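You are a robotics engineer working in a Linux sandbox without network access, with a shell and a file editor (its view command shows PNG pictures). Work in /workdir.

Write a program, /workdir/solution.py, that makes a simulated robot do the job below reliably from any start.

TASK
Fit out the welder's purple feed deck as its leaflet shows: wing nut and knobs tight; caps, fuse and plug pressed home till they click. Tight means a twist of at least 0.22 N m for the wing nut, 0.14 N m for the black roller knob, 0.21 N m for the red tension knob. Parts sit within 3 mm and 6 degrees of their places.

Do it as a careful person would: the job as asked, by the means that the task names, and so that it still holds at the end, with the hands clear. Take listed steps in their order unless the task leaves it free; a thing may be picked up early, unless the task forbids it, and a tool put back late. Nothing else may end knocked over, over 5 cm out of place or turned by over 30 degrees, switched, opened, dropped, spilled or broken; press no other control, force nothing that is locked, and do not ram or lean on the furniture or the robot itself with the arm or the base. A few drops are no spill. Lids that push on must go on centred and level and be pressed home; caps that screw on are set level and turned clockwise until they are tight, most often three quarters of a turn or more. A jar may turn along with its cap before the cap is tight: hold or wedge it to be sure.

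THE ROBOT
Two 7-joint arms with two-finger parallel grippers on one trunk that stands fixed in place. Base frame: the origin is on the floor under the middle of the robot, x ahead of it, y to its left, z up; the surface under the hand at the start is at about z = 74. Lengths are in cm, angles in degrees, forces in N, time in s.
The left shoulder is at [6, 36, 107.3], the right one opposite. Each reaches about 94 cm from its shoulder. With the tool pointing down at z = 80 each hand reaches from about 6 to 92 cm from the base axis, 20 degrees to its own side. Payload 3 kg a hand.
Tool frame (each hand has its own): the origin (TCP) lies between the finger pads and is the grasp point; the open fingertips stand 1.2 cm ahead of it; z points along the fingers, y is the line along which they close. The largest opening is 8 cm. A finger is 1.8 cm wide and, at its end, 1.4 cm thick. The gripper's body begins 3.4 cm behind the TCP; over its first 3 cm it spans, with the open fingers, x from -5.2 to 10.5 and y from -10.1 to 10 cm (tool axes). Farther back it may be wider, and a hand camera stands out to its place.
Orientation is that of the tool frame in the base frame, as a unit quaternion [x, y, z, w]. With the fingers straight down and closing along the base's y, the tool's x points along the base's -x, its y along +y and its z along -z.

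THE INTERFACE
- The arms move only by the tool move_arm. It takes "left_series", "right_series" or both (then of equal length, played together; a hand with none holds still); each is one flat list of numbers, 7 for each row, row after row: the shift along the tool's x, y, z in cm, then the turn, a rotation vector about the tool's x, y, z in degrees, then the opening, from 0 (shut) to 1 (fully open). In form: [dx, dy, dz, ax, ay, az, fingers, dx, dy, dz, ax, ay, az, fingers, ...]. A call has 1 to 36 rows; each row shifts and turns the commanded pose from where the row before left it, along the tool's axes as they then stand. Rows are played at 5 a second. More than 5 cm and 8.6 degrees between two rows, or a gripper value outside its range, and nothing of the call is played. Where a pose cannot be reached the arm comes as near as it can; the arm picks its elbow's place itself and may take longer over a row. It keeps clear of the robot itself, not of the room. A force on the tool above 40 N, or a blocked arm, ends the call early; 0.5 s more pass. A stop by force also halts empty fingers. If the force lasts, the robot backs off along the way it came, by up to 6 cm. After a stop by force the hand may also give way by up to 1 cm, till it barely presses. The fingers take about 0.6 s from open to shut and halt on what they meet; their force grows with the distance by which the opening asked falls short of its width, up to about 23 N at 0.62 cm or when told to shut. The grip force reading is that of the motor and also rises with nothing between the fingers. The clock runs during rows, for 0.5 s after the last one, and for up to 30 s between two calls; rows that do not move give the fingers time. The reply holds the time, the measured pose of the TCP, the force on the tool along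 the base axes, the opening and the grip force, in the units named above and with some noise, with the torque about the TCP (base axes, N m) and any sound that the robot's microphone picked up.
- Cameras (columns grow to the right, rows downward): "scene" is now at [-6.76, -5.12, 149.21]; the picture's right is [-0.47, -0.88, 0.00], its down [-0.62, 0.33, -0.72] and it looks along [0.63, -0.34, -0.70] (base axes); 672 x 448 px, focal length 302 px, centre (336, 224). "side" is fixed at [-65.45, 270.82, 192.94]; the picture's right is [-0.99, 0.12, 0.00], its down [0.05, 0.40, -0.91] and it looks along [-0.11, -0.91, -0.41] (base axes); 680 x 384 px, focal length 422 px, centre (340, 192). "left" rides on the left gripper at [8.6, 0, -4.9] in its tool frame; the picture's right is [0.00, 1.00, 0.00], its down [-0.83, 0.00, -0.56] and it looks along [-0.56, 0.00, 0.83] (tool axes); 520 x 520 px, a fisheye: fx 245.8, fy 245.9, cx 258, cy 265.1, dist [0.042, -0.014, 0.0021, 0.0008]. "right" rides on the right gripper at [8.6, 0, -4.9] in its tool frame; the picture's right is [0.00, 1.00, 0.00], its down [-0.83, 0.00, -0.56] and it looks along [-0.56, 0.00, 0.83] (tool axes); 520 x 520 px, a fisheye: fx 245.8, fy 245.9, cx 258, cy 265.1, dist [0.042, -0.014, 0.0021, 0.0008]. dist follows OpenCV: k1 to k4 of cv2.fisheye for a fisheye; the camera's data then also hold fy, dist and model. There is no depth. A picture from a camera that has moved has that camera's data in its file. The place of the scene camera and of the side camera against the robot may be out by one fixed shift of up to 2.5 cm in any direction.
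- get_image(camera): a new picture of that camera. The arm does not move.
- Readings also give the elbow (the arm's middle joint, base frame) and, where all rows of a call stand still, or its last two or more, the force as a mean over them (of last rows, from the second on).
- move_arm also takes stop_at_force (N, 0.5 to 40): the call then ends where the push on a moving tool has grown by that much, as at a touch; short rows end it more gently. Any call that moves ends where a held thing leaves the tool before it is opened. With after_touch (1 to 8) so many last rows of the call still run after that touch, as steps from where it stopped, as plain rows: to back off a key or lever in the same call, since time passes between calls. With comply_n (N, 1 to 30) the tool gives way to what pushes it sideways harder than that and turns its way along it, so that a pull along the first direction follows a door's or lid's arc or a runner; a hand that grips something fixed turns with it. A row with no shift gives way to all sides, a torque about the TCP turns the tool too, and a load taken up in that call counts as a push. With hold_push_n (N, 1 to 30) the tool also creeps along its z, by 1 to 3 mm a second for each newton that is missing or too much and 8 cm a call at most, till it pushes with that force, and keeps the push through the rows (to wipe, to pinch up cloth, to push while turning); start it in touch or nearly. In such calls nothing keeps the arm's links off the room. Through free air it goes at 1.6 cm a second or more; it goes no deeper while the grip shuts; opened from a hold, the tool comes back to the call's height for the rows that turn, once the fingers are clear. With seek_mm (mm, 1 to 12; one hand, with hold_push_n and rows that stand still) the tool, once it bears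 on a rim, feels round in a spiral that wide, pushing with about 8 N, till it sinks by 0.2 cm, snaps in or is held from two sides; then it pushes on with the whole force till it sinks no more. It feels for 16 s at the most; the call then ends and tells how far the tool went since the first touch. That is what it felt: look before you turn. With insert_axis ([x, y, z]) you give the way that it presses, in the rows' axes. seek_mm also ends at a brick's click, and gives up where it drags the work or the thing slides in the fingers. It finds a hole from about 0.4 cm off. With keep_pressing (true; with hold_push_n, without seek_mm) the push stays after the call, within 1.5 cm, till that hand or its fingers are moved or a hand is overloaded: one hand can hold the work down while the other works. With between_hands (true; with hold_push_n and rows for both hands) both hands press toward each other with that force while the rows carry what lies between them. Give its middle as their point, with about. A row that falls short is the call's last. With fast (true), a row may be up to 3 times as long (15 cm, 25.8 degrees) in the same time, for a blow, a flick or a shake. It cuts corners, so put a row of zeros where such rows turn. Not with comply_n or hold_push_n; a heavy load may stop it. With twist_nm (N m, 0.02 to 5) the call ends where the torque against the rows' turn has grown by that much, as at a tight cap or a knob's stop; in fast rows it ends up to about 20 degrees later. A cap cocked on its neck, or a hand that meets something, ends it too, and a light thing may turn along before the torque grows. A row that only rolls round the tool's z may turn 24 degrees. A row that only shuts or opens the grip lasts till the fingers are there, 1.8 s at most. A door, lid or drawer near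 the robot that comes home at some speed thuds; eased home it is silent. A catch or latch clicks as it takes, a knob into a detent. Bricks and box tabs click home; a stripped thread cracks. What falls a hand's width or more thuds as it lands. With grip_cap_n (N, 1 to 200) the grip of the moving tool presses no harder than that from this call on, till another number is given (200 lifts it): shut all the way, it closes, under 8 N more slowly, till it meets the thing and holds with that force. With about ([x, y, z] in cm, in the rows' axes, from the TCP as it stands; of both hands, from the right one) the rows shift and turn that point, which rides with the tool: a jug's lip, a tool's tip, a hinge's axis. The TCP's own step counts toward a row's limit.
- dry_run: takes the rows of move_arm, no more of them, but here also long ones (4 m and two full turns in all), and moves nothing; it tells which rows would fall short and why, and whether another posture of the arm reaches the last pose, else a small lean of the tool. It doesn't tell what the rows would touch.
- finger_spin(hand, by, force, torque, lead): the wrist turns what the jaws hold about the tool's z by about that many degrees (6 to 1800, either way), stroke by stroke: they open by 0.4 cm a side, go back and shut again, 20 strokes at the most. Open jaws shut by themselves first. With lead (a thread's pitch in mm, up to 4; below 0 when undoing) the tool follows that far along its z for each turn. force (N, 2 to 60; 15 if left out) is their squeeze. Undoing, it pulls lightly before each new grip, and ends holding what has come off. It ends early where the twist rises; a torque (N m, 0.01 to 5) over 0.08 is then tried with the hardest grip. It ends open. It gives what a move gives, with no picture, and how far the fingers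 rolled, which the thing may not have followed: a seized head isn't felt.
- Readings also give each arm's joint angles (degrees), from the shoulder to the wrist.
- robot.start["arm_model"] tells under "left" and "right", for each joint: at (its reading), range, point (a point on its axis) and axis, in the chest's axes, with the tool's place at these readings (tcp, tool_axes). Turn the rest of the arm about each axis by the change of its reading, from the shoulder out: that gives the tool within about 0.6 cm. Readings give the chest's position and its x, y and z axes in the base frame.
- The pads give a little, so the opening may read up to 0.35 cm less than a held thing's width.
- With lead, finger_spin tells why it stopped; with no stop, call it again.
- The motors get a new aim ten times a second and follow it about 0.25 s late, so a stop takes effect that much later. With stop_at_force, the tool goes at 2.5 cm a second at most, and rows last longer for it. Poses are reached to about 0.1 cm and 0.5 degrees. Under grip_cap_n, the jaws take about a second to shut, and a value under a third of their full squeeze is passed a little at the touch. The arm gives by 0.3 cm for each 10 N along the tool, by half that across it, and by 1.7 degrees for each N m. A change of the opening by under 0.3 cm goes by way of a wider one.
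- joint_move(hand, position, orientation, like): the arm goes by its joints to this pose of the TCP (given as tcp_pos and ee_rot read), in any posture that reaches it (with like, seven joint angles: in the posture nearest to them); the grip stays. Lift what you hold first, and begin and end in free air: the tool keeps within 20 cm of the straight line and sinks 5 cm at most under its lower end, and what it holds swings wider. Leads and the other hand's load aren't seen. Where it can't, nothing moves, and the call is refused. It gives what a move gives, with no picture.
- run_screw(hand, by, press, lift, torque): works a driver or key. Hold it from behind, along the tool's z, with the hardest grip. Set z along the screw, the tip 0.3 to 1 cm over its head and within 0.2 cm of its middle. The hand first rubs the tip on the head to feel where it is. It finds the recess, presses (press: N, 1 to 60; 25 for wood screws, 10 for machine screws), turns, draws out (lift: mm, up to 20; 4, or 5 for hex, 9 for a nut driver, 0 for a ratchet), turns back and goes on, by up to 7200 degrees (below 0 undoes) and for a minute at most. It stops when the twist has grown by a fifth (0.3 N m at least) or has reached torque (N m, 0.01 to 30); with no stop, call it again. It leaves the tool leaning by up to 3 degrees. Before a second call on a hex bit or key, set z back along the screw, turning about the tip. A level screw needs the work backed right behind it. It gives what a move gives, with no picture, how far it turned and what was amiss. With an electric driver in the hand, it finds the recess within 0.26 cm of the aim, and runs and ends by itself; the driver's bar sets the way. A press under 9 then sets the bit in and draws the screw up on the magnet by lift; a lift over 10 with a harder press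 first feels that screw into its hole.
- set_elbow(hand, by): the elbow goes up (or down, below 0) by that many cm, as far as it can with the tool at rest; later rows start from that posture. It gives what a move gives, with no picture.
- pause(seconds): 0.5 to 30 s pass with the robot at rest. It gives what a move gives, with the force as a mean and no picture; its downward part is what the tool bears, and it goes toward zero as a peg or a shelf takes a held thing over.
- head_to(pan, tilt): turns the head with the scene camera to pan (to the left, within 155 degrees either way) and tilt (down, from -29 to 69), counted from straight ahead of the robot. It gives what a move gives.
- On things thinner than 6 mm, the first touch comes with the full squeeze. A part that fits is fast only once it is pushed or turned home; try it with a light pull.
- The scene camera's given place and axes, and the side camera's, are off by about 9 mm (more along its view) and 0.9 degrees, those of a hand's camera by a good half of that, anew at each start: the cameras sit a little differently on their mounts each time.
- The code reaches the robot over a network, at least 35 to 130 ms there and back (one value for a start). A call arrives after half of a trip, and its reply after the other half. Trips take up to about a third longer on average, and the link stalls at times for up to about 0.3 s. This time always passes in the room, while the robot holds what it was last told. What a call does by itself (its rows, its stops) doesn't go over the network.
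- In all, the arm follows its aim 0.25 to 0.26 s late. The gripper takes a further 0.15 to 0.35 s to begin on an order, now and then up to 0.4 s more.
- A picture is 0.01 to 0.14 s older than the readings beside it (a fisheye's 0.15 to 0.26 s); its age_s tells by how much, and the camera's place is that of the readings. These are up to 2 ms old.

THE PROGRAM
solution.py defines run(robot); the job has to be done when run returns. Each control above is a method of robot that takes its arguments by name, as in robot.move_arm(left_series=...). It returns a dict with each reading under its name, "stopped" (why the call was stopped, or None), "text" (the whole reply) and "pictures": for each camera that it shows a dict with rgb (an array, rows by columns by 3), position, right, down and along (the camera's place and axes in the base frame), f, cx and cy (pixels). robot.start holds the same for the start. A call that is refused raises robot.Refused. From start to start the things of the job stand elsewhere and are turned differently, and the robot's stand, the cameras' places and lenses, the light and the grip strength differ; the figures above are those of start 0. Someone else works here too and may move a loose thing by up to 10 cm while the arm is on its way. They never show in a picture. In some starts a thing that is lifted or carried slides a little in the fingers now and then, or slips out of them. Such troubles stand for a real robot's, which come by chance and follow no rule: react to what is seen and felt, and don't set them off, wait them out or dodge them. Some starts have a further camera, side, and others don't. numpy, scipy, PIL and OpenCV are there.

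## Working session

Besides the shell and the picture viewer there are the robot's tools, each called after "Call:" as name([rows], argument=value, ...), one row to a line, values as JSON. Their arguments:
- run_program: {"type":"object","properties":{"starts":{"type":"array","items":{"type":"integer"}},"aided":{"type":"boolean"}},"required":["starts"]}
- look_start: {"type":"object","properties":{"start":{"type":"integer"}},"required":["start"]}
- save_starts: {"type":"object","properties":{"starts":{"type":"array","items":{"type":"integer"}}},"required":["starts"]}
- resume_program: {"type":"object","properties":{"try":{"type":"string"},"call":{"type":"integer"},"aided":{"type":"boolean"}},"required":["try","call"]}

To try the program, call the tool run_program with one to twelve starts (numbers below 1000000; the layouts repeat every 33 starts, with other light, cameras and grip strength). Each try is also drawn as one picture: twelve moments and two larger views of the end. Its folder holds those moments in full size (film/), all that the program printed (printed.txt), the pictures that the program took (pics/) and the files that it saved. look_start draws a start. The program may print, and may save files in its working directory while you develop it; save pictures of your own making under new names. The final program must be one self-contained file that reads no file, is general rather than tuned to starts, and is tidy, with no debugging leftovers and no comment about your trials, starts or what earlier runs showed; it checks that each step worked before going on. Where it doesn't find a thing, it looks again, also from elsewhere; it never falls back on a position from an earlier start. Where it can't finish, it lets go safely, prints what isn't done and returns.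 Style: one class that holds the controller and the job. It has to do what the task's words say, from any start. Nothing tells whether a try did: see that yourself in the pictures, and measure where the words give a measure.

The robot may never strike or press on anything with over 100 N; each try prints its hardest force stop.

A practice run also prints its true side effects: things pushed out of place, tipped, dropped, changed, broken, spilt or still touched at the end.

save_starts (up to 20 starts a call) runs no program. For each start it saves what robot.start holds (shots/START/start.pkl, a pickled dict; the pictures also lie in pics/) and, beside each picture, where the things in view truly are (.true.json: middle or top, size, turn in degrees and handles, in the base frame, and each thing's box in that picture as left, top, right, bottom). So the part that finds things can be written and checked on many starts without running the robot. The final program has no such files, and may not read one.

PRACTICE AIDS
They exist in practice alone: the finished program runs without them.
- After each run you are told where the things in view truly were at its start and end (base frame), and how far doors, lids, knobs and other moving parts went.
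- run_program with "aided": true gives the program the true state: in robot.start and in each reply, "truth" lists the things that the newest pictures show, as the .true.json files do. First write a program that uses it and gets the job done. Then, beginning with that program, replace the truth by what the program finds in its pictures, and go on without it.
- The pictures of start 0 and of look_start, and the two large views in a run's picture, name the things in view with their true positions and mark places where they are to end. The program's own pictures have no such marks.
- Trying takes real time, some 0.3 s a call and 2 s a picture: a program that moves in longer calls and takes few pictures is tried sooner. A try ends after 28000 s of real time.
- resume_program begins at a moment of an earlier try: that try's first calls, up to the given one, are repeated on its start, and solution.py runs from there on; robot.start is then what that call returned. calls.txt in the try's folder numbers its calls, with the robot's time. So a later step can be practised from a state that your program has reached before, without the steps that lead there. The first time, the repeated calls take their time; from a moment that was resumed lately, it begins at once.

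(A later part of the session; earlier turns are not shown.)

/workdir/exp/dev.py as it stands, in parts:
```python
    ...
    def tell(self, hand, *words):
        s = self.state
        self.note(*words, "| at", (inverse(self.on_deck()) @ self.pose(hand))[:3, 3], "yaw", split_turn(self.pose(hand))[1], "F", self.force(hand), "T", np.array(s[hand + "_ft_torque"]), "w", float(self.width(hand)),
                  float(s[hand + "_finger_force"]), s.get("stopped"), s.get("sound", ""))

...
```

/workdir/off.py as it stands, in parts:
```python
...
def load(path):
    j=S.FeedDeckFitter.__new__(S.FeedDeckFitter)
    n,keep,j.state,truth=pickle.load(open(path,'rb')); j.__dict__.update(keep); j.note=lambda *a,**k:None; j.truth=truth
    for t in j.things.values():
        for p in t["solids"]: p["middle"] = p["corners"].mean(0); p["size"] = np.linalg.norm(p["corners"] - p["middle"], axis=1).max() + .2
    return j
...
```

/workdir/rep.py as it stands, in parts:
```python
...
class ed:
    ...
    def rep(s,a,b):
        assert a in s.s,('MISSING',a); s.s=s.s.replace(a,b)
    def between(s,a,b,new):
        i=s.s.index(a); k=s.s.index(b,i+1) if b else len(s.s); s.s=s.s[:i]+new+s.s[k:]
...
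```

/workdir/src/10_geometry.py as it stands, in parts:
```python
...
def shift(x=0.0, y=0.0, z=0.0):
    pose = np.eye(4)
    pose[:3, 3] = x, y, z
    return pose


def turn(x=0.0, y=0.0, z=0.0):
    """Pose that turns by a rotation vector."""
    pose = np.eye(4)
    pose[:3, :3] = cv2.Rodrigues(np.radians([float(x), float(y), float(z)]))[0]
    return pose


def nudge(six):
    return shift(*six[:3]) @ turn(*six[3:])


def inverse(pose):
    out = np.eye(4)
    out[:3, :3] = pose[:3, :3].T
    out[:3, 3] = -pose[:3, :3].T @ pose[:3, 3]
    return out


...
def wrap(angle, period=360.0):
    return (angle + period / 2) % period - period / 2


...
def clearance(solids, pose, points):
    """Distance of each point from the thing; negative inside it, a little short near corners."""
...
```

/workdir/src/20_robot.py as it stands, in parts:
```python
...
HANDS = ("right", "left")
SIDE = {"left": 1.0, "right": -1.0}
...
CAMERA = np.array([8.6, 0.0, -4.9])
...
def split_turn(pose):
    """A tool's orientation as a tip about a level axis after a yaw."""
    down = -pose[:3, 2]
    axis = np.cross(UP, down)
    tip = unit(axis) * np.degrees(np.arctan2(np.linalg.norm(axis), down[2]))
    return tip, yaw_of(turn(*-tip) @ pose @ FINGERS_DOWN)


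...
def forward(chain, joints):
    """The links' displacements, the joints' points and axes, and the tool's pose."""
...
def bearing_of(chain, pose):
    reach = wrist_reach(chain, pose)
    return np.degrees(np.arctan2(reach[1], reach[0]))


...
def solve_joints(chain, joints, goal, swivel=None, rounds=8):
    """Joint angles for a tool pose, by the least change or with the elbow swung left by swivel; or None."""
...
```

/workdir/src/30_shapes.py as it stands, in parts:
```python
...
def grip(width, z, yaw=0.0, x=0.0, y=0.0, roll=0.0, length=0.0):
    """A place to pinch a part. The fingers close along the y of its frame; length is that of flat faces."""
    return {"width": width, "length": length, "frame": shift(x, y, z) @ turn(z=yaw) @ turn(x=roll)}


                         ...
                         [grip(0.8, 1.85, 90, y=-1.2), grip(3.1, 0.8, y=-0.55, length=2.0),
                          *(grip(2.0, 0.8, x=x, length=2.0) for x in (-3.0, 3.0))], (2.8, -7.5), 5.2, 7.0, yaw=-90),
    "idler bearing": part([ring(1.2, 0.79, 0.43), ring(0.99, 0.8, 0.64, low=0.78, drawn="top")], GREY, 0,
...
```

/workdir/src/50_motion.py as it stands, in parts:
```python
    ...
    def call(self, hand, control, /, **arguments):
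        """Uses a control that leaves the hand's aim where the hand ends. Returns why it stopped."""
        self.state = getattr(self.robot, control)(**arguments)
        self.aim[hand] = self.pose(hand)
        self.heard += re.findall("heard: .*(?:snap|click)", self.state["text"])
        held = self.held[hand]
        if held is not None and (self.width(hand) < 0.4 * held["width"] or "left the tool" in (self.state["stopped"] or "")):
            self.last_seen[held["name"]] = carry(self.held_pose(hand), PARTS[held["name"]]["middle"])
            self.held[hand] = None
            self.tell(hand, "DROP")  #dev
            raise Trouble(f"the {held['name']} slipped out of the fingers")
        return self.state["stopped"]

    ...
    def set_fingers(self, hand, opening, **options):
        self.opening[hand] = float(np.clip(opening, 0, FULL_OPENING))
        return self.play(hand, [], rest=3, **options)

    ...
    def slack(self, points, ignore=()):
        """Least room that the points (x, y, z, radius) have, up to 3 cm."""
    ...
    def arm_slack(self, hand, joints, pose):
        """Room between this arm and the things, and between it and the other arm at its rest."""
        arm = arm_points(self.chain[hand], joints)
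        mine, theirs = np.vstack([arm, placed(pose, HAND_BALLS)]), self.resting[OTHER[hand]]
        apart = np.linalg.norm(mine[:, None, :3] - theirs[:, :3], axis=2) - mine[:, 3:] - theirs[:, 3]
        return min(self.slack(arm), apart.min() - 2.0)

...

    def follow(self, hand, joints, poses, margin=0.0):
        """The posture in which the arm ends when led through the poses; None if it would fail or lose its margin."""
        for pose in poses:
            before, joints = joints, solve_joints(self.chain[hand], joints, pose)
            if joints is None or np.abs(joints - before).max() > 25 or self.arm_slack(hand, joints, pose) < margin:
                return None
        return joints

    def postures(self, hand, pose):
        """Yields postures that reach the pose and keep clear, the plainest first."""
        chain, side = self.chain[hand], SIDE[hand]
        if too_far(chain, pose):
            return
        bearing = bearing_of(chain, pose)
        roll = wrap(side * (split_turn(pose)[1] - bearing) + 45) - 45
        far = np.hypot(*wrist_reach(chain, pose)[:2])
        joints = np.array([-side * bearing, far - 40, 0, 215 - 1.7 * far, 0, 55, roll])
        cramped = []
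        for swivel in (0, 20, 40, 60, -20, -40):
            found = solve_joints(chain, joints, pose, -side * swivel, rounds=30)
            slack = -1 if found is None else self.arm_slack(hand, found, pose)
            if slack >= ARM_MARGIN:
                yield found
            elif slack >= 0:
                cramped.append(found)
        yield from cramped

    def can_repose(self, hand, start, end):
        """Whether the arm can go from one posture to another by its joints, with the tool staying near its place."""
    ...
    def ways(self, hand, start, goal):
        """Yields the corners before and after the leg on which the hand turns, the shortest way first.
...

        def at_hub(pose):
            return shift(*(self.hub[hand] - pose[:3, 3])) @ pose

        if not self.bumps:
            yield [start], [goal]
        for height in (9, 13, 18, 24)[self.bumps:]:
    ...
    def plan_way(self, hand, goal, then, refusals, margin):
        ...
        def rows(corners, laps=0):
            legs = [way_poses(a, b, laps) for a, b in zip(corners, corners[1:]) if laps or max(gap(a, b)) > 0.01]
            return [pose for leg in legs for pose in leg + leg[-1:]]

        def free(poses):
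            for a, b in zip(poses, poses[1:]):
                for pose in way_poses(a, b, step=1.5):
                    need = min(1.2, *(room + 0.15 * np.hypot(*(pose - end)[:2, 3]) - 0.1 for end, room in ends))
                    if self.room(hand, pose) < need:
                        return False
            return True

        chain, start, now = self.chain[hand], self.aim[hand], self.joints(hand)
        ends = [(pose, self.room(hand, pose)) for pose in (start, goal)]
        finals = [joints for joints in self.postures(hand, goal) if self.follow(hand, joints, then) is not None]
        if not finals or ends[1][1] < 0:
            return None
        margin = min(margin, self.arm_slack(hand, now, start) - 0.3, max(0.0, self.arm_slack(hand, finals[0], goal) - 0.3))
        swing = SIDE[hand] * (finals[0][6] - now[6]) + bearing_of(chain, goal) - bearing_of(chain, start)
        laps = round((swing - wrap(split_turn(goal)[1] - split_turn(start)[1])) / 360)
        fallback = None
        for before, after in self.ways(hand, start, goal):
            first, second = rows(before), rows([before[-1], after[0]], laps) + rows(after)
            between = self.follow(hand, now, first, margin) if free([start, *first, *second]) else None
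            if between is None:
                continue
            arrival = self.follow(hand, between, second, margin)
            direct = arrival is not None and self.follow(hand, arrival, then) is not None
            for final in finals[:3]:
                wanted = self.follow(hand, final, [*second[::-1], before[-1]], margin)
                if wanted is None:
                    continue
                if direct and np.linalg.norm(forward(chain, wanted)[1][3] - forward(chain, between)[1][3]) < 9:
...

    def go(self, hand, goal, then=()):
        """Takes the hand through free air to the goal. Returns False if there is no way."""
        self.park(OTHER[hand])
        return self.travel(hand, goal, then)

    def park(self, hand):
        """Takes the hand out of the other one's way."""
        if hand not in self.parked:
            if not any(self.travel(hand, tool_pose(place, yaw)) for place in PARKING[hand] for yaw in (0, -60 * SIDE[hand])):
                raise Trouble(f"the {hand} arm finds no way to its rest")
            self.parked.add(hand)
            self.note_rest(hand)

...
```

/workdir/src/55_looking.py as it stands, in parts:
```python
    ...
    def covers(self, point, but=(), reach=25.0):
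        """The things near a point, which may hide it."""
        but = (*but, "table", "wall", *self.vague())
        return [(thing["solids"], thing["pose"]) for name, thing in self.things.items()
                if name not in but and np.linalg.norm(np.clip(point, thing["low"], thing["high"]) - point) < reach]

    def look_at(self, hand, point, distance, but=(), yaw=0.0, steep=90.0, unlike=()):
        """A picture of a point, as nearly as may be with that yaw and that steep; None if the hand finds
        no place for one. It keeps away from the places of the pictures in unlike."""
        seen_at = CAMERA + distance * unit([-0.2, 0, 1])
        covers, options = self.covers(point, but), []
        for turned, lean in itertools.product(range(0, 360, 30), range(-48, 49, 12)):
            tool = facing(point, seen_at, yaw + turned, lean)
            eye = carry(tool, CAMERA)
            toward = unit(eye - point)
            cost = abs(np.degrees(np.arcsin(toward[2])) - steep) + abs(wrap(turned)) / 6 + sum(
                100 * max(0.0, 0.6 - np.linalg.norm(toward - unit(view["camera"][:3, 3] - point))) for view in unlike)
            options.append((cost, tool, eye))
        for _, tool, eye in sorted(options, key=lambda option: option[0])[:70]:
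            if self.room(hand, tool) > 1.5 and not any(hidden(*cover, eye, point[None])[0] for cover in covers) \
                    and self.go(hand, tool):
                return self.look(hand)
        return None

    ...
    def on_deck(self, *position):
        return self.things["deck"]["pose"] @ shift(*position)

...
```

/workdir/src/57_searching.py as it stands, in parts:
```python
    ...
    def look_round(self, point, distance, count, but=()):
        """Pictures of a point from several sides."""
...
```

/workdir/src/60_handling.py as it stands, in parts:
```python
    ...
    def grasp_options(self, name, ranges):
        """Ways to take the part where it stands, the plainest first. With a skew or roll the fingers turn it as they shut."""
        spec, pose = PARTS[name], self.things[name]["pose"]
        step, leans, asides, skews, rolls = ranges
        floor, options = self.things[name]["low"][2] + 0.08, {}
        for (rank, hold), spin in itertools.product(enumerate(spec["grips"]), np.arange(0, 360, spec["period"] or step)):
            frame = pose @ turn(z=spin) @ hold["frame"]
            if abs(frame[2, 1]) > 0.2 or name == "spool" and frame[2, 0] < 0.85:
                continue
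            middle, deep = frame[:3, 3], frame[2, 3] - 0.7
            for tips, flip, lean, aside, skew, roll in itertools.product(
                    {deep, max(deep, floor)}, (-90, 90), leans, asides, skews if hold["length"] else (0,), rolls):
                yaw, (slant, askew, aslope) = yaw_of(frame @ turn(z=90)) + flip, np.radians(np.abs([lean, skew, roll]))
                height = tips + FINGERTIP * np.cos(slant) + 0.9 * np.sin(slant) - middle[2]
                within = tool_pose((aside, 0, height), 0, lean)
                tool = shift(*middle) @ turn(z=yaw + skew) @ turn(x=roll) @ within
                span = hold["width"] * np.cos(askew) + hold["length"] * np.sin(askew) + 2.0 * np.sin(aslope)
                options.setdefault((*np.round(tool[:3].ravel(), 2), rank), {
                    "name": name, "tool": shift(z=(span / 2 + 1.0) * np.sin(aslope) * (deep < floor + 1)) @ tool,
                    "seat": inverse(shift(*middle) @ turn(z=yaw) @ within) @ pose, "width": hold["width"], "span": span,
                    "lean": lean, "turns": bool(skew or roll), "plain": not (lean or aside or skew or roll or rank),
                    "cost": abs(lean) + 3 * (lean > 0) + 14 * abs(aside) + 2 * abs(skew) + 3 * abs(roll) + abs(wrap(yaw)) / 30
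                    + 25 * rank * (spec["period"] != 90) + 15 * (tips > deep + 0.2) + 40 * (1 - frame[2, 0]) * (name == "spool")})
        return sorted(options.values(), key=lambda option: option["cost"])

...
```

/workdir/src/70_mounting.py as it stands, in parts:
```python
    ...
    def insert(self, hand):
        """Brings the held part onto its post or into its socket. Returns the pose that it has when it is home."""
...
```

```bash
cd /workdir && cat exp/dev.py exp/aid.py exp/r6.py; cat lg.sh keep.sh off.py offj.py; ls runs data; df -h /workdir | tail -1
```

```text
    def note(self, *words, view=None, hand=None, level=0):
        if level: return
        import pickle
        if not hasattr(self, "logfile"):
            self.logfile = open("log.txt", "w"); self.shots = []
            np.set_printoptions(precision=2, suppress=True, linewidth=200)
        if view is not None:
            held = self.held[hand] and dict(self.held[hand])
            self.shots.append(dict(hand=hand, tool=view["tool"], nominal=shift(*-self.offset[hand])@view["nominal"], opening=self.width(hand), time=self.state["time"], held=held,
                                   things={n: t["pose"] for n, t in self.things.items()}, truth=getattr(self.robot, "truth", None) and dict(self.robot.truth)))
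            words = ("picture", len(self.shots) - 1, hand, view["tool"][:3, 3], "yaw", split_turn(view["tool"])[1], "tip", np.linalg.norm(split_turn(view["tool"])[0]))
            pickle.dump(dict(shots=self.shots, mount=self.mount, offset=self.offset, balance=self.balance, things={n: t["pose"] for n, t in self.things.items()}), open("log.pkl", "wb"))
        self.logfile.write(f"[{getattr(self.robot, 'count', 0)}] {self.state['time']:.1f} " + " ".join(f"{w:.2f}" if isinstance(w, (float, np.floating)) else str(w) for w in words) + "\n"); self.logfile.flush()

    def checkpoint(self, tag):
        import pickle
        keep = {k: v for k, v in self.__dict__.items() if k not in ("robot", "state", "logfile", "shots")}
        pickle.dump((self.robot.count, keep, self.state, self.robot.truth), open(f"ck_{tag}.pkl".replace(" ", "_"), "wb"))
        self.note("CHECKPOINT", tag)

    @classmethod
    def resumed(cls, robot, path):
        import pickle
        self = cls.__new__(cls)
        self.robot = Spy(robot)
        self.robot.count, keep, self.state, self.robot.truth = pickle.load(open(path, "rb"))
        self.last_seen = {}; self.mounted = []; self.spurned = []; self.heard = []; self.bumps = 0
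        self.__dict__.update(keep)
        for t in self.things.values():
            for p in t["solids"]: p["middle"] = p["corners"].mean(0); p["size"] = np.linalg.norm(p["corners"] - p["middle"], axis=1).max() + .2
        return self

    def tell(self, hand, *words):
        s = self.state
        self.note(*words, "| at", (inverse(self.on_deck()) @ self.pose(hand))[:3, 3], "yaw", split_turn(self.pose(hand))[1], "F", self.force(hand), "T", np.array(s[hand + "_ft_torque"]), "w", float(self.width(hand)),
                  float(s[hand + "_finger_force"]), s.get("stopped"), s.get("sound", ""))

    def true(self, name):
        t = self.robot.truth.get({v: k for k, v in NAMES.items()}[name])
        return t and (carry(inverse(self.on_deck()), [*t["centre"][:2], t["foot_top_z"][0]]), t["yaw"], t["tilt"])

    def true_miss(self, name, pose):
        t = self.robot.truth.get({v: k for k, v in NAMES.items()}[name])
        return t and (np.array(t["centre"]) - carry(pose, PARTS[name]["middle"]), t["tilt"])


NAMES={'brake washer':'brake washer','blue wire spool':'spool','spool washer':'spool washer','spool collar':'collar','drive roller':'drive roller','inlet guide':'inlet guide','outlet guide':'outlet guide','pressure arm':'pressure arm','idler bearing':'idler bearing','wing nut':'wing nut','black roller knob':'black knob','yellow bearing cap':'yellow cap','green pivot cap':'green cap','red tension knob':'red knob','orange fuse':'fuse','polarity plug':'plug'}


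def true_pose(t):
    n=NAMES[t['name']]; p=shift(*t['centre'][:2],t['foot_top_z'][0])@turn(z=t['yaw'])
    if n=='spool' and t['tilt']>45: p=shift(*t['centre'])@turn(y=-90)@shift(z=-2.2)
    if n=='pressure arm': p=p@shift(y=.55)
    return p


class Spy:
    def __init__(self, robot):
        self.inner, self.count, self.truth, self.Refused, self.start = robot, 0, {}, robot.Refused, robot.start
        self.keep(robot.start); self.file = open("replies.txt", "w")

    def keep(self, reply):
        for t in reply.get("truth") or []:
            self.truth[t["name"]] = t

    def __getattr__(self, name):
        def call(**arguments):
            self.count += 1
            reply = getattr(self.inner, name)(**arguments)
            self.keep(reply)
            extra = [l for l in reply["text"].split("\n") if not l.startswith(("left_", "right_", "chest", "head", "time"))]
            self.file.write(f"[{self.count}] {name} { {k: (len(v) // 7 if 'series' in k else v) for k, v in arguments.items() if k not in ('like', 'orientation', 'position')} } {' '.join(extra)[:400] if name != 'get_image' else ''}\n"); self.file.flush()
            return reply
        return call

    def spy(self, hand, name):
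        if name != 'wing nut' and self.robot.truth:
            t = self.state[hand + "_ft_torque"][2]; self.robot.get_image(camera=hand); self.note("   yaw", name, self.true(name)[1], t)


def run(robot):
    FeedDeckFitter(Spy(robot)).run()
#!/bin/bash
# lg.sh run from to [exclude]
cd /workdir; awk -v a=$2 -v b=$3 '{n=substr($1,2)+0} n>=a && n<=b' runs/$1/log.txt | grep -vE "picture|CHECKPOINT${4:+|$4}" | sed 's/array//g; s/stopped in row \([0-9]*\) ([a-z]* hand): \(.\{24\}\).*/STOP\1 \2/; s/  */ /g; s/\[ /[/g; s/ \]/]/g; s/ None *$//' | cut -c1-${W:-170}
#!/bin/bash
# keep.sh run... : copy logs and hand pictures out of runs/ before they are cleaned
cd /workdir; for r in "$@"; do for d in runs/$r; do b=$(basename $d); mkdir -p data/$b/pics; cp $d/log.pkl $d/log.txt $d/ck_surveyed.pkl data/$b/ 2>/dev/null; cp $d/pics/*_left.* $d/pics/*_right.* data/$b/pics/ 2>/dev/null; done; done
import sys,pickle,time,numpy as np
sys.path.insert(0,'/workdir')
import solution as S
from solution import *
np.set_printoptions(precision=2,suppress=True,linewidth=200)
def load(path):
    j=S.FeedDeckFitter.__new__(S.FeedDeckFitter)
    n,keep,j.state,truth=pickle.load(open(path,'rb')); j.__dict__.update(keep); j.note=lambda *a,**k:None; j.truth=truth
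    for t in j.things.values():
        for p in t["solids"]: p["middle"] = p["corners"].mean(0); p["size"] = np.linalg.norm(p["corners"] - p["middle"], axis=1).max() + .2
    return j
import glob
def prep(run,upto):
    j=load(glob.glob(f'/workdir/runs/{run}/ck_surveyed.pkl')[0])
    for h in HANDS:
        q=next(j.postures(h,tool_pose(PARKING[h][0]))); j.resting[h]=np.vstack([arm_points(j.chain[h],q),placed(tool_pose(PARKING[h][0]),HAND_BALLS)])
    j.add_thing('jig',[solid(rectangle(14,60,-3.5,67.5),0,6,drawn=''),solid(rectangle(20,60,12,66.3),0,2.2,drawn='')],j.on_deck())
    w=j.things['wall']; j.add_thing('wall',w['solids'],w['pose']@shift(.1))
    for n,spec in PARTS.items():
        if n==upto: break
        j.add_thing(n,spec['solids'],j.on_deck()@spec['seat'])
    return j
def why(j,name,k=4):
    R=[]
    for g in j.grasp_options(name,GRASP_RANGES[1])+j.grasp_options(name,GRASP_RANGES[2]):
        tool=g['tool']; op=g['span']+.6
        way=[shift(z=h)@tool for h in (0,1,2.5,HOVER)]
        s=min(j.hand_slack(shift(z=.15)@p,op,(name,)) for p in way)
        R.append((s,g,way,op))
    R.sort(key=lambda r:-r[0]); c=0; nr=0
    print(name,(j.things[name]['pose'][:2,3]-j.on_deck()[:2,3]),round(yaw_of(j.things[name]['pose'])),'deck',j.on_deck()[:2,3],len(R),'free',sum(r[0]>=.15 for r in R))
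    for s,g,way,op in R:
        reach=[h for h in HANDS if j.in_reach(h,g['tool']) and j.in_reach(h,way[3])]
        if not reach:
            nr+=1
            if nr>2: continue
        per={t:min(j.hand_slack(shift(z=.15)@p,op,[o for o in j.things if o!=t]) for p in way) for t in j.things}
        print('  %.2f'%s,'lean',g['lean'],'yaw',round(split_turn(g['tool'])[1]),'turns',g['turns'],reach,{t:round(v,2) for t,v in per.items() if v<.3}); c+=bool(reach)
        if c>=k: break
"""offline job object with survey views"""
from lib import *
import lib,types
src=''.join(open(f).read() for f in sorted(glob.glob('/workdir/src/[4-8]*.py')) if f>'/workdir/src/49')
exec(compile(src,'cls','exec'),lib.__dict__); FeedDeckFitter=lib.FeedDeckFitter
np.set_printoptions(precision=2)
def job(run,level=0):
    V,deck,leaf,T,A=survey_of(run); d=(glob.glob(f'/workdir/data/{run}')+glob.glob(f'/workdir/runs/{run}'))[0]
    j=FeedDeckFitter.__new__(FeedDeckFitter); n,keep,j.state,_=pickle.load(open(d+'/ck_surveyed.pkl','rb')); j.__dict__.update(keep); j.relief=None
    wall=j.things['wall']; j.things={}; j.add_thing('deck',DECK,deck); j.add_thing("table", [solid(rectangle(110, 300), -5, 0, drawn="")], shift(75, 0, TABLE)); j.add_thing("unseen", [solid(rectangle(110, 300), 0, 10.6, drawn="")], shift(75, 0, TABLE))
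    j.add_thing('wall',[solid(rectangle(20, 300, 10), -TABLE, 150, drawn="")],wall['pose'])
    for i,l in enumerate(leaf): j.add_thing(f'leaflet {i}',*l)
    j.lines=[]
    def note(*w,level=0,**k):
        j.lines.append(w)
        if level<=j.level: print(*[f'{x:.2f}' if isinstance(x,float) else x for x in w])
    j.level=level; j.note=note; j.T=T
    j.true_miss=lambda n,p:(np.array(T[n]['centre'])-carry(p,PARTS[n]['middle']))
    return j,V,A
data:
027_start14
027_start15
027_start16
027_start17
027_start19
027_start5
029_start20
029_start21
029_start22
029_start23
029_start24
029_start25

runs:
002_start1
004_start0
005_start1
006_start1
007_start1
008_start1
009_start0
009_start3
010_start2
010_start7
011_start2
011_start31
012_start5
013_start5
014_start5
015_start5
016_start5
017_start13
017_start16
017_start5
018_start13
018_start18
018_start2
018_start29
019_start0
019_start1
019_start10
019_start11
019_start12
019_start3
019_start4
019_start5
019_start6
019_start7
019_start8
019_start9
020_start13
021_start13
022_start13
023_start13
024_start13
025_start13
026_start13
027_start14
027_start15
027_start16
027_start17
027_start19
027_start5
028_start0
028_start1
028_start2
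029_start20
029_start21
029_start22
029_start23
029_start24
029_start25
030_start24
/dev/vda        252G  3.0G   79G   4% /
```

```bash
cd /workdir && cp -r src src_v1 && grep -n "left the tool" runs/029_start2[01]/replies.txt | cut -c1-330; grep -E "DROP|TROUBLE|SEARCH" runs/029_start2[01]/log.txt | sed 's/array//g; s/  */ /g' | cut -c1-260
```

```text
runs/029_start20/replies.txt:196:[196] move_arm {'right_series': 27} right joints allow a turn about the tool's z of: [110.0, -230.0] heard: thud stopped in row 13 (right hand): the held thing left the tool; the commanded pose is now the measured one
runs/029_start20/replies.txt:448:[448] joint_move {'hand': 'right'} stopped (right hand): the held thing left the tool; the commanded pose is now the measured one
runs/029_start20/replies.txt:496:[496] move_arm {'right_series': 5} right joints allow a turn about the tool's z of: [150.0, -200.0] stopped in row 1 (right hand): the held thing left the tool; the commanded pose is now the measured one
runs/029_start21/replies.txt:190:[190] move_arm {'right_series': 18} right joints allow a turn about the tool's z of: [120.0, -220.0] stopped in row 1 (right hand): the held thing left the tool; the commanded pose is now the measured one
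runs/029_start21/replies.txt:473:[473] move_arm {'right_series': 4} right joints allow a turn about the tool's z of: [170.0, -250.0] stopped in row 1 (right hand): the held thing left the tool; the commanded pose is now the measured one
runs/029_start20/log.txt:[196] 358.7 DROP | at [-9.55 11.41 17.97] yaw 12.74 F [-0.2 -0.7 -0.4] T [0.04 0. 0.02] w 0.02 24.40 stopped in row 13 (right hand): the held thing left the tool; the commanded pose is now the measured one 
runs/029_start20/log.txt:[196] 358.7 TROUBLE the wing nut slipped out of the fingers
runs/029_start20/log.txt:[202] 364.2 SEARCH wing nut [-9.56 11.4 1. ] 19 0.77 (0, (([0.05, 0.03, 0.02]), 0)) (([-12.77, 12.67, 0. ]), -9.0, 0)
runs/029_start20/log.txt:[213] 383.1 SEARCH wing nut [-12.82 12.64 1.18] 13 0.77 (0, (([0.04, 0.04, 0.02]), 0)) (([-12.77, 12.67, 0. ]), -9.0, 0)
runs/029_start20/log.txt:[447] 775.6 DROP | at [ -6.19 -22.72 6.15] yaw 71.04 F [-0.5 0.6 -0.2] T [ 0.01 0. -0.03] w 0.00 24.00 None 
runs/029_start20/log.txt:[447] 775.6 TROUBLE the outlet guide slipped out of the fingers
runs/029_start20/log.txt:[448] 776.5 TROUBLE the right arm was stopped on its way (stopped (right hand): the held thing left the tool; the commanded pose is now the measured one)
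runs/029_start20/log.txt:[454] 784.3 SEARCH outlet guide [ -6.35 -23.2 1. ] 19 0.71 (0, (([ 0.11, 0.02, -0.05]), 0)) (([ -6.37, -22.73, 0. ]), -110.0, 0)
runs/029_start20/log.txt:[495] 846.0 DROP | at [ 25.89 -21.39 5.52] yaw 6.29 F [ 0.3 -0.7 0.2] T [0.04 0. 0.01] w 0.02 25.30 None 
runs/029_start20/log.txt:[495] 846.0 TROUBLE the pressure arm slipped out of the fingers
runs/029_start20/log.txt:[496] 846.9 TROUBLE the right arm was stopped on its way (stopped in row 1 (right hand): the held thing left the tool; the commanded pose is now the measured one)
runs/029_start20/log.txt:[502] 854.0 SEARCH pressure arm [ 25.28 -21.45 1. ] 19 0.81 (0, (([ 0.02, 0.04, -0.02]), 0)) (([ 26.13, -21.34, 0. ]), 96.0, 0)
runs/029_start21/log.txt:[189] 348.8 DROP | at [ 7.31 27.62 4.75] yaw 36.25 F [-0.4 -0.5 0.3] T [ 0.01 -0.01 0.01] w 0.00 33.60 None 
runs/029_start21/log.txt:[189] 348.8 TROUBLE the wing nut slipped out of the fingers
runs/029_start21/log.txt:[190] 349.8 TROUBLE the right arm was stopped on its way (stopped in row 1 (right hand): the held thing left the tool; the commanded pose is now the measured one)
runs/029_start21/log.txt:[197] 364.4 SEARCH wing nut [ 7.29 27.62 1.02] 19 0.74 (0, (([0.04, 0.02, 0.02]), 0)) (([ 7.6 , 27.16, 0.02]), -141.0, 0)
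runs/029_start21/log.txt:[472] 805.7 DROP | at [-16.63 -14.15 6.13] yaw 4.93 F [-0.4 -0.1 0.2] T [-0.01 0.01 -0.03] w 0.00 32.00 None 
runs/029_start21/log.txt:[472] 805.7 TROUBLE the outlet guide slipped out of the fingers
runs/029_start21/log.txt:[473] 806.6 TROUBLE the right arm was stopped on its way (stopped in row 1 (right hand): the held thing left the tool; the commanded pose is now the measured one)
runs/029_start21/log.txt:[481] 818.2 SEARCH outlet guide [-17.09 -14.21 1.02] 19 0.80 (0, (([ 0.04, 0.08, -0.05]), 0)) (([-16.64, -14.22, 0.02]), 4.0, 0)
runs/029_start21/log.txt:[564] 944.1 SEARCH idler bearing [-19.11 -9.07 1.02] 19 0.97 (0, (([ 0.01, -0.03, 0. ]), 0)) (([-19.13, -9.12, 0.02]), -120.0, 0)
```

```bash
cd /workdir && for r in 20 21 24 25; do echo == $r; grep -E "^\[[0-9]+\] [0-9.]+ +yaw" runs/029_start$r/log.txt | awk '{printf "%s %s %s %s; ", $4, $5, $6, $7} END {print ""}' | sed 's/ knob//g' ; done; ls runs/029_start20; cat runs/029_start20/printed.txt | tail -30 | cut -c1-250
```

```text
== 20
black -46.00 0.12; black -50.00 0.15; black -50.00 0.47; red -31.00 0.03; red -40.00 0.11; red -43.00 0.20; red -47.00 0.32; red -50.00 0.54; 
== 21
black 77.00 0.15; black 73.00 0.25; red -148.00 0.19; red -152.00 0.09; red -155.00 0.18; red -159.00 0.27; red -162.00 0.33; red -165.00 0.36; 
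== 24
black 132.00 0.24; red -129.00 0.13; red -132.00 0.11; red -136.00 0.24; red -140.00 0.24; red -141.00 0.32; red -141.00 0.28; red -142.00 0.19; red -142.00 0.14; red -142.00 0.12; red -142.00 -0.04; red -141.00 0.19; red -142.00 0.24; red -142.00 0.09; red -142.00 0.15; red -142.00 0.08; red -142.00 0.01; red -142.00 0.33; 
== 25
black -50.00 0.20; black -54.00 0.20; black -58.00 0.18; black -59.00 0.36; red -162.00 0.05; red -168.00 0.14; red -172.00 0.22; red -175.00 0.37; 
calls.txt
ck_black_knob.pkl
ck_brake_washer.pkl
ck_collar.pkl
ck_drive_roller.pkl
ck_fuse.pkl
ck_green_cap.pkl
ck_idler_bearing.pkl
ck_inlet_guide.pkl
ck_lost_outlet_guide447.pkl
ck_lost_outlet_guide448.pkl
ck_lost_pressure_arm495.pkl
ck_lost_pressure_arm496.pkl
ck_lost_wing_nut196.pkl
ck_outlet_guide.pkl
ck_plug.pkl
ck_pressure_arm.pkl
ck_red_knob.pkl
ck_spool.pkl
ck_spool_washer.pkl
ck_surveyed.pkl
ck_wing_nut.pkl
ck_yellow_cap.pkl
film
film.png
log.pkl
log.txt
pics
printed.txt
replies.txt
solution.py
Trying again: the wing nut slipped out of the fingers.
Trying again: the outlet guide slipped out of the fingers.
Trying again: the right arm was stopped on its way (stopped (right hand): the held thing left the tool; the commanded pose is now the measured one).
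Trying again: the pressure arm slipped out of the fingers.
Trying again: the right arm was stopped on its way (stopped in row 1 (right hand): the held thing left the tool; the commanded pose is now the measured one).
All parts are fitted.
```

```bash
cd /workdir && cat t43.py t41.py t15.py t35.py; cat exp/r7.py exp/r8.py exp/r4.py
```

```text
from off import *
j=load('runs/029_start23/ck_lost_idler_bearing593.pkl'); h='right'; j.bumps=0
print(j.joints(h),j.aim[h][:3,3],j.room(h,j.aim[h]),j.arm_slack(h,j.joints(h),j.aim[h]),j.chain[h]['range'].T)
goal=tool_pose(PARKING[h][0]); print([q for q in j.postures(h,goal)][:2])
for before,after in j.ways(h,j.aim[h],goal):
    P=[p for a,b in zip(before,before[1:]) for p in way_poses(a,b)]; q=j.joints(h); out='ok'
    for k,p in enumerate(P+way_poses(before[-1],after[0])):
        r=solve_joints(j.chain[h],q,p)
        if r is None: out=f'ik {k}/{len(P)} {q}'; break
        if j.arm_slack(h,r,p)<0 or j.room(h,p)<1.2: out=f'slack {k}/{len(P)} {j.arm_slack(h,r,p):.1f} {j.room(h,p):.1f}'; break
        q=r
    print(before[-1][:3,3],out)
s=pickle.load(open('runs/030_start24/state.pkl','rb')); print(s['right_joint angles'],s['right_tcp_pos'],s['left_joint angles'],s['left_tcp_pos'])
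from off import *
j=load(glob.glob('runs/029_start22/ck_outlet_guide.pkl')[0])
print({n:(inverse(j.on_deck())@t['pose'])[:2,3] for n,t in j.things.items() if n not in j.mounted and 'clutter' not in n}); print([(n,t['low'],t['high']) for n,t in j.things.items() if 'clutter' in n and t['low'][1]<0])
why(j,'pressure arm',6)
from offj import *
for run in sys.argv[1:]:
  j=FeedDeckFitter.__new__(FeedDeckFitter); j.__dict__.update(pickle.load(open(f'data/{run}/found.pkl','rb'))); out=[]; T=time.time(); j.spurned=[]
  for h in HANDS:
    q=next(j.postures(h,tool_pose(PARKING[h][0]))); j.resting[h]=np.vstack([arm_points(j.chain[h],q),placed(tool_pose(PARKING[h][0]),HAND_BALLS)])
  for n,spec in PARTS.items():
    t=time.time()
    g=j.direct_grasp(n); d=g is not None; g=g or j.any_grasp(n)
    if g:
        z=next(j.seatings(g['hand'],g))['short'] if d else 0
        if not (d and g['hand']=='right' and not g['lean'] and not z and not g['tight']) : out.append(f"{n[:3]}:{g['hand'][0]}{'' if d else '*'}{g['lean'] or ''}"+('s' if g['turns'] else '')+('t' if g['tight'] else '')+(f"/{z:.1f}" if z else '')+(f"({time.time()-t:.0f}s)" if time.time()-t>3 else ''))
    else: out.append(f"{n[:3]}:NONE{j.things[n]['pose'][:2,3]-j.on_deck()[:2,3]}")
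    j.add_thing(n,spec['solids'],j.on_deck()@spec['seat'])
  print(run[9:],' '.join(out),round(time.time()-T),flush=True)
from offj import *
ims=[]
for run in sys.argv[2:]:
    j,V,_=job(run,int(sys.argv[1])); t=time.time(); j.find_parts(V)
    F={w[1]:w for w in j.lines if w[0]=='FOUND'}
    print(run,f'{time.time()-t:.0f}s','missing',[n for n in PARTS if n not in j.things],'low',{n:round(float(w[2]),2) for n,w in F.items() if w[2]<.68},'off',{n:w[3] for n,w in F.items() if w[3] is not False and np.linalg.norm(w[3][:2])>.2},[w[1:] for w in j.lines if w[0] in ('holder',)])
    im=np.zeros((340,400,3),np.uint8)
    for n,t in j.things.items():
        if n in ('table',): continue
        for p in t['solids']:
            c=carry(inverse(j.on_deck())@t['pose'],p['corners']); cv2.fillConvexPoly(im,cv2.convexHull(np.int32(np.c_[55-c[:,1],44-c[:,0]]*4)),(int(c[:,2].max()*23),)*3 if 'clutter' in n else (0,120,0))
    ims.append(im)
    pickle.dump(j.__dict__|dict(note=None,true_miss=None),open(f'data/{run}/found.pkl','wb'))
save('v/a.png',tile(ims,3))

def run(robot):
    import pickle
    j=FeedDeckFitter(Spy(robot)); h='left'; rng=np.random.default_rng(int(abs(j.pose('left')[0,3])*100)); data=[]
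    j.add_thing("table",[solid(rectangle(110,300),-5,12,drawn="")],shift(75,0,TABLE))
    j.park('right'); 
    play=j.play
    def logged(hand,poses,rest=0,**o):
        poses=list(poses)
        for i in range(0,len(poses),3):
            q=j.joints(hand); a=j.aim[hand]; r=play(hand,poses[i:i+3]); data.append(('rows',q,a,poses[i:i+3],j.joints(hand),j.pose(hand),j.state['time']))
            if r: return r
    j.play=logged
    call=j.call
    def lcall(hand,control,/,**a):
        q=j.joints(hand); r=call(hand,control,**a)
        if control=='joint_move': data.append(('jm',q,a['like'],None,j.joints(hand),j.pose(hand),j.state['time']))
        return r
    j.call=lcall
    while j.state['time']<200:
        goal=tool_pose((rng.uniform(32,70),rng.uniform(5,52),rng.uniform(90,100)),rng.uniform(-180,180),rng.choice([0,0,20,-24,-45]))
        try: j.travel(h,goal)
        except Trouble as e: print(e)
    pickle.dump((j.chain[h],data),open('elbow.pkl','wb'))
def run(robot):
    import pickle
    pickle.dump({k:v for k,v in robot.start.items() if k!='pictures'},open('state.pkl','wb'))

BACK={v:k for k,v in NAMES.items()}
def screw_test(j,h,name,limit):
    wide=5.6 if name=='wing nut' else j.width(h)+.8
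    start=j.aim[h]; snug=False; total=0
    def turned(): return wrap(split_turn(start)[1]-split_turn(j.aim[h])[1]-90)+90
    for stroke in range(16):
        if not snug:
            snug=bool(j.play(h,[j.aim[h]@turn(z=a) for a in range(12,181,12)],hold_push_n=4,twist_nm=0.06))
            j.tell(h,'stroke',stroke,turned())
        while snug and turned()<175:
            j.play(h,[j.aim[h]@turn(z=4)],rest=2)
            j.note('   ',total+turned(),'T',j.state[h+'_ft_torque'][2],'F',j.force(h),'z',j.pose(h)[2,3]-74,j.state['stopped'],j.state.get('sound'))
            if abs(j.state[h+'_ft_torque'][2])>limit: return
        total+=turned()
        j.set_fingers(h,wide); j.play(h,way_poses(j.aim[h],j.aim[h]@turn(z=-turned()/2),angle=8)); j.play(h,way_poses(j.aim[h],shift(z=j.aim[h][2,3]-start[2,3])@start,angle=8)); j.set_fingers(h,0)

def press_test(j,h,name):
    top=j.on_deck()@PARTS[name]['seat']@shift(z=PARTS[name]['height'])
    j.set_fingers(h,0)
    tool=max((tool_pose(top[:3,3]+[0,0,1.2],y) for y in (0,90,-90)),key=lambda t:j.hand_slack(t,0,(name,)))
    j.go(h,shift(z=2)@tool); j.feel(h,-2.3*UP)
    for k in range(14):
        j.move_by(h,-.08*UP,rest=2); j.note('   press',j.pose(h)[2,3]-tool[2,3],j.force(h),j.state.get('sound'),j.state['stopped'])
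        if j.force(h)[2]>28: break
    j.move_by(h,4*UP)

def run(robot):
    j=FeedDeckFitter.resumed(robot,'/workdir/runs/018_start13/ck_surveyed.pkl'); seed(j)
    for name,spec in PARTS.items():
        g=j.direct_grasp(name)
        if g is None: j.note('skip',name); j.add_thing(name+' x',spec['solids'],j.things[name]['pose']); continue
        if name in ('idler bearing','yellow cap','green cap','red knob') : continue
        j.take(g); h=g['hand']; target=j.insert(h); j.checkpoint(name+' in')
        if spec['fixing']=='screw': screw_test(j,h,name,.6 if name=='black knob' else .33)
        j.let_go(h,target); j.mounted.append(name)
        if spec['fixing']=='click': press_test(j,h,name)
        j.look(h); j.note('true',j.true(name)); j.checkpoint(name+' done')
```

```bash
cd /workdir && cat > /tmp/e1.py <<'EOF'
import sys; sys.path.insert(0,'/workdir')
from rep import ed
with ed('src/50_motion.py') as f:
    f.rep('''            self.tell(hand, "DROP")  #dev
''','''            self.tell(hand, "DROP")  #dev
            self.set_fingers(hand, held["width"] + 0.6)
''')
    f.rep('''        def at_hub(pose):
            return shift(*(self.hub[hand] - pose[:3, 3])) @ pose
''','''        def at_hub(pose):
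            moved = shift(*(self.hub[hand] - pose[:3, 3])) @ pose
            swing = bearing_of(self.chain[hand], moved) - bearing_of(self.chain[hand], pose)
            return shift(*self.hub[hand]) @ turn(z=swing) @ shift(*-pose[:3, 3]) @ pose
''')
    f.rep('''        swing = SIDE[hand] * (finals[0][6] - now[6]) + bearing_of(chain, goal) - bearing_of(chain, start)
        laps = round((swing - wrap(split_turn(goal)[1] - split_turn(start)[1])) / 360)
        fallback = None
        for before, after in self.ways(hand, start, goal):
''','''        fallback = None
        for before, after in self.ways(hand, start, goal):
            swing = SIDE[hand] * (finals[0][6] - now[6]) + bearing_of(chain, after[0]) - bearing_of(chain, before[-1])
            laps = round((swing - wrap(split_turn(after[0])[1] - split_turn(before[-1])[1])) / 360)
''')
with ed('src/55_looking.py') as f:
    f.rep('''        covers, options = self.covers(point, but), []
''','''        covers = [([piece for piece in solids if clearance([piece], pose, point[None])[0] > 0.3], pose)
                  for solids, pose in self.covers(point, but)]
        options = []
''')
with ed('src/30_shapes.py') as f:
    f.rep('''                          *(grip(2.0, 0.8, x=x, length=2.0) for x in (-3.0, 3.0))], (2.8, -7.5), 5.2, 7.0, yaw=-90),''',
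'''                          *(grip(2.0, 0.8, x=x, length=2.0) for x in (-3.0, 3.0)),
                          *(grip(0.8, 1.85, yaw, y=-1.2) for yaw in range(-75, 76, 15))], (2.8, -7.5), 5.2, 7.0, yaw=-90),''')
with ed('src/60_handling.py') as f:
    f.rep('25 * rank *','25 * min(rank, 3) *')
EOF
python3 /tmp/e1.py && ./build.sh exp/aid.py exp/dev.py exp/r6.py && time python3 t41.py && python3 t43.py
```

```text
{'table': array([10.28, 15.96]), 'deck': array([0., 0.]), 'wall': array([ -5. , -38.9]), 'leaflet 0': array([24.22, 73.16]), 'leaflet 1': array([19.36, -0.19]), 'cradle': array([-3.3 , 25.73]), 'red knob': array([ 10.86, -30.69]), 'yellow cap': array([ -1.57, -18.72]), 'fuse': array([13.14,  4.67]), 'plug': array([ 12.67, -10.85]), 'green cap': array([-25.38, -26.88]), 'pressure arm': array([ 25.75, -30.8 ]), 'idler bearing': array([13.04, -0.29]), 'holder': array([ -7.5 , -31.04])}
[]
pressure arm [ 25.74 -30.81] -118 deck [ 64.72 -15.96] 11298 free 76
  0.99 lean 0 yaw -58 turns False [] {'pressure arm': np.float64(0.25)}
  0.85 lean 0 yaw -58 turns False [] {'pressure arm': np.float64(0.25)}
  0.66 lean 0 yaw 47 turns True ['right'] {'pressure arm': np.float64(0.03)}
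  0.66 lean 15 yaw -60 turns True ['right'] {'pressure arm': np.float64(-0.1)}
  0.56 lean 0 yaw -73 turns True ['right'] {'pressure arm': np.float64(-0.1)}
  0.41 lean 15 yaw -60 turns True ['right'] {'pressure arm': np.float64(0.02)}
  0.41 lean 0 yaw -73 turns True ['right'] {'pressure arm': np.float64(-0.1)}
  0.39 lean -15 yaw 90 turns True ['right'] {'pressure arm': np.float64(0.16)}
[ 45.8  63.1 -44.   58.7  16.1  76.1 104.1] [ 77.67 -14.14  90.51] 2.9489058038504226 3.0 [[-164.  -99. -164.    6. -164.  -33. -209.]
 [ 164.   99.  164.  174.  164.  179.  119.]]
[array([ -2.04, -50.37,  -0.01, 154.13,  -0.  ,  76.24,  -2.02]), array([-22.39, -52.51,  15.97, 153.75,  12.9 ,  77.97, -15.22])]
[ 77.67 -14.14  90.51] slack 11/0 -0.7 3.0
[ 77.67 -14.14  92.  ] slack 12/1 -0.8 3.0
[ 77.67 -14.14  98.  ] slack 13/2 -1.1 3.0
[ 45.78 -30.16  99.  ] ik 8/11 [ 91.47  19.25 -74.83 128.92  -5.08  53.94 111.86]
[ 45.78 -30.16  99.  ] ik 8/11 [ 91.47  19.25 -74.83 128.92  -5.08  53.94 111.86]
[ 45.78 -30.16  99.  ] ik 8/11 [ 92.51  16.87 -75.81 128.4   -7.68  55.52 113.35]
[38.5, 56.5, -42.6, 68.4, 49.9, 69.7, 81.4] [79.83, -16.64, 91.11] [-0.9, -49.2, -9.2, 159.0, -7.4, 70.1, -4.4] [34.83, 41.71, 107.98]
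real	0m38.442s
user	0m25.529s
sys	0m0.284s
```

```bash
cd /workdir && cat > /tmp/e2.py <<'EOF'
import sys; sys.path.insert(0,'/workdir')
from rep import ed
with ed('src/50_motion.py') as f:
    f.between('    def follow(self','    def postures(self','''    def trace(self, hand, joints, poses, margin=0.0):
        """The postures of an arm that is led through the poses, up to where it would fail or lose its margin."""
        postures = [joints]
        for pose in poses:
            joints = solve_joints(self.chain[hand], joints, pose)
            if joints is None or np.abs(joints - postures[-1]).max() > 25 or self.arm_slack(hand, joints, pose) < margin:
                break
            postures.append(joints)
        return postures

    def can_follow(self, hand, joints, poses):
        return len(self.trace(hand, joints, poses)) > len(poses)

''')
    f.rep('if self.follow(hand, joints, then) is not None]','if self.can_follow(hand, joints, then)]')
    f.between('''            first, second = rows(before)''','    def go(self','''            poses = [start, *rows(before), *rows([before[-1], after[0]], laps), *rows(after)]
            if not free(poses):
                continue
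            onward = self.trace(hand, now, poses[1:], margin)
            direct = len(onward) == len(poses) and self.can_follow(hand, onward[-1], then)
            for final in finals[:3]:
                if direct and np.linalg.norm(forward(chain, final)[1][3] - forward(chain, onward[-1])[1][3]) < 9:
                    return poses[1:], None, []
                wanted = dict(zip(range(len(poses))[::-1], self.trace(hand, final, poses[-2::-1], margin)))
                shared = sorted((index for index in wanted if index < len(onward)), key=lambda index: (index < len(rows(before)), index))
                index = next((index for index in shared[::4] if self.can_repose(hand, onward[index], wanted[index])), None)
                if index is not None:
                    refusals -= 1
                    if refusals < 0:
                        return poses[1:index + 1], wanted[index], poses[index + 1:]
                    break
            if direct and fallback is None:
                fallback = poses[1:], None, []
        return fallback

''')
    f.rep('''                shared = sorted((index for index in wanted if index < len(onward)), key=lambda index: (index < len(rows(before)), index))
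''','''                shared = sorted((index for index in wanted if index < len(onward)), key=lambda index: abs(index - corner))
''')
    f.rep('''            poses = [start, *rows(before), *rows([before[-1], after[0]], laps), *rows(after)]
''','''            poses = [start, *rows(before)]
            corner = len(poses) - 1
            poses += rows([before[-1], after[0]], laps) + rows(after)
''')
EOF
python3 /tmp/e2.py && ./build.sh exp/aid.py exp/dev.py exp/r6.py && cat > fake.py <<'EOF'
"""kinematic stand-in for the robot, for trying the planner offline"""
from off import *
class Refused(Exception): pass
class Fake:
    Refused=Refused; count=0
    def __init__(s,j): s.j=j; s.st=dict(j.state); s.rows=0; s.jm=0; s.short=0
    def put(s,h,q,pose):
        s.st=dict(s.st); s.st[h+'_joint angles']=q; s.st[h+'_tcp_pos']=pose[:3,3]-s.j.offset[h]; s.st[h+'_ee_rot']=Rotation.from_matrix(pose[:3,:3]).as_quat(); s.st['stopped']=None; s.st['text']=''
        return s.st
    def move_arm(s,**a):
        h='left' if 'left_series' in a else 'right'; R=np.reshape(a[h+'_series'],(-1,7)); p=s.j.aim[h]; q=s.j.joints(h)
        for r in R:
            p=p@nudge(r[:6]); n=solve_joints(s.j.chain[h],q,p); s.rows+=1
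            if n is None: s.short+=1
            else: q=n
        s.put(h,q,p); s.st[h+'_width']=R[-1,6]*8; return s.st
    def joint_move(s,hand,position,orientation,like):
        s.jm+=1; return s.put(hand,np.array(like),s.j.aim[hand])
def faked(path):
    j=load(path); j.robot=Fake(j); j.bumps=0; j.tell=lambda *a:None; j.checkpoint=lambda *a:None
    j.look=lambda h:dict(camera=j.pose(h)@shift(*CAMERA),hand=h)
    return j
EOF
cat > t44.py <<'EOF'
from fake import *
j=faked('runs/029_start23/ck_lost_idler_bearing593.pkl'); t=time.time(); j.parked.discard('right'); j.park('right'); print('parked',time.time()-t,j.robot.rows,j.robot.jm,j.joints('right'))
rng=np.random.default_rng(int(sys.argv[2]))
j=faked(f'runs/{sys.argv[1]}/ck_surveyed.pkl')
for k in range(25):
    p=j.on_deck(rng.uniform(-32,26),rng.uniform(-36,36),1)[:3,3]; t=time.time(); j.robot.rows=j.robot.jm=0
    if j.slack(np.r_[p,0][None],['table'])<0: p[2]+=4
    if j.slack(np.r_[p,0][None],['table'])<0: continue
    try:
        V=j.look_round(p,14,3); out=''.join(v['hand'][0] for v in V)
        for h in HANDS: j.park(h)
    except Trouble as e: out=str(e)+str(j.joints('right'))
    print((inverse(j.on_deck())@[*p,1])[:3],out,f'{time.time()-t:.1f}s rows',j.robot.rows,'jm',j.robot.jm,j.robot.short,flush=True)
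EOF
(timeout 500 python3 t44.py 029_start23 0 > /tmp/a.txt 2>&1 & timeout 500 python3 t44.py 029_start22 1 > /tmp/b.txt 2>&1; wait); cat /tmp/a.txt /tmp/b.txt
```

```text
parked 0.08014941215515137 17 1 [ -5.96 -50.44   3.11 154.11   2.47  76.3   -4.54]
[  4.94 -16.58   1.  ] rrr 1.0s rows 61 jm 1 0
[-29.62 -34.81   1.  ] the right arm finds no way to its rest[-107.01  -60.22  111.89  164.66  102.06   19.64    0.81] 8.3s rows 43 jm 1 0
[15.17 29.72  1.  ] the right arm finds no way to its rest[-107.01  -60.22  111.89  164.66  102.06   19.64    0.81] 6.3s rows 0 jm 0 0
[ 3.18 16.52  1.  ] rrr 9.8s rows 83 jm 1 0
[-0.47 31.33  1.  ] lll 1.0s rows 80 jm 3 0
[ 15.32 -35.8    1.  ] rr 0.5s rows 83 jm 1 0
[ 17.73 -33.58   1.  ] the right arm finds no way to its rest[-157.38  -17.3   141.25  142.7   -31.77  -12.96 -139.96] 10.9s rows 138 jm 2 8
[ 10.32 -23.35   1.  ] the right arm finds no way to its rest[-157.38  -17.3   141.25  142.7   -31.77  -12.96 -139.96] 94.7s rows 0 jm 0 8
[18.06  2.99  1.  ] the right arm finds no way to its rest[-157.38  -17.3   141.25  142.7   -31.77  -12.96 -139.96] 41.6s rows 0 jm 0 8
[-14.62  -5.57   1.  ] the right arm finds no way to its rest[-157.38  -17.3   141.25  142.7   -31.77  -12.96 -139.96] 91.6s rows 0 jm 0 8
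[-30.36 -27.05   1.  ] the right arm finds no way to its rest[-157.38  -17.3   141.25  142.7   -31.77  -12.96 -139.96] 35.9s rows 0 jm 0 8
[ 6.9 10.6  5. ] the right arm finds no way to its rest[-157.38  -17.3   141.25  142.7   -31.77  -12.96 -139.96] 96.0s rows 0 jm 0 8
[25.84 34.62  1.  ] the right arm finds no way to its rest[-157.38  -17.3   141.25  142.7   -31.77  -12.96 -139.96] 6.8s rows 0 jm 0 8
parked 0.3336930274963379 17 1 [ -5.96 -50.44   3.11 154.11   2.47  76.3   -4.54]
[-2.31 32.43  1.  ] lll 0.7s rows 85 jm 1 0
[-23.64  32.3    1.  ] lll 3.2s rows 56 jm 3 0
[-13.91  -5.52   1.  ] rrr 0.6s rows 44 jm 2 0
[16.01 -6.54  1.  ] rrr 1.0s rows 76 jm 2 0
[ -0.12 -34.02   1.  ] rrr 0.7s rows 57 jm 2 0
[11.7   2.75  1.  ] rrr 0.5s rows 58 jm 1 0
[-12.88  20.77   1.  ] lll 1.0s rows 83 jm 2 2
[-14.41  -3.35   1.  ] rrr 0.5s rows 44 jm 2 2
[-24.23  -6.98   1.  ] rrr 0.3s rows 42 jm 3 2
[-20.2  -17.11   1.  ] rrr 0.3s rows 42 jm 3 2
[ 11.52 -15.81   1.  ] rrr 0.5s rows 57 jm 2 2
[-3.86 34.61  1.  ] lll 0.8s rows 56 jm 3 2
[ -0.61 -16.06   1.  ] rrr 0.8s rows 45 jm 1 2
[-22.68  33.83   1.  ] lll 0.7s rows 56 jm 2 2
[ -2.07 -27.66   1.  ] rrr 0.6s rows 57 jm 1 2
[ 4.16 19.92  1.  ] rrr 1.7s rows 98 jm 2 2
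[ 3.55 30.05  1.  ] lll 0.4s rows 63 jm 2 2
[-29.7    2.06   1.  ] rrr 0.3s rows 39 jm 3 2
[ -5.36 -31.51   1.  ] rrr 0.3s rows 51 jm 1 2
[ 5.2  25.39  1.  ] lll 1.9s rows 64 jm 1 2
[  2.39 -17.27   1.  ] rrr 0.3s rows 46 jm 1 2
[16.71  0.68  1.  ] rrr 0.6s rows 86 jm 1 2
[-2.37 18.22  1.  ] rrr 1.0s rows 99 jm 1 2
[-23.42  23.01   1.  ] lll 0.3s rows 45 jm 3 2
```

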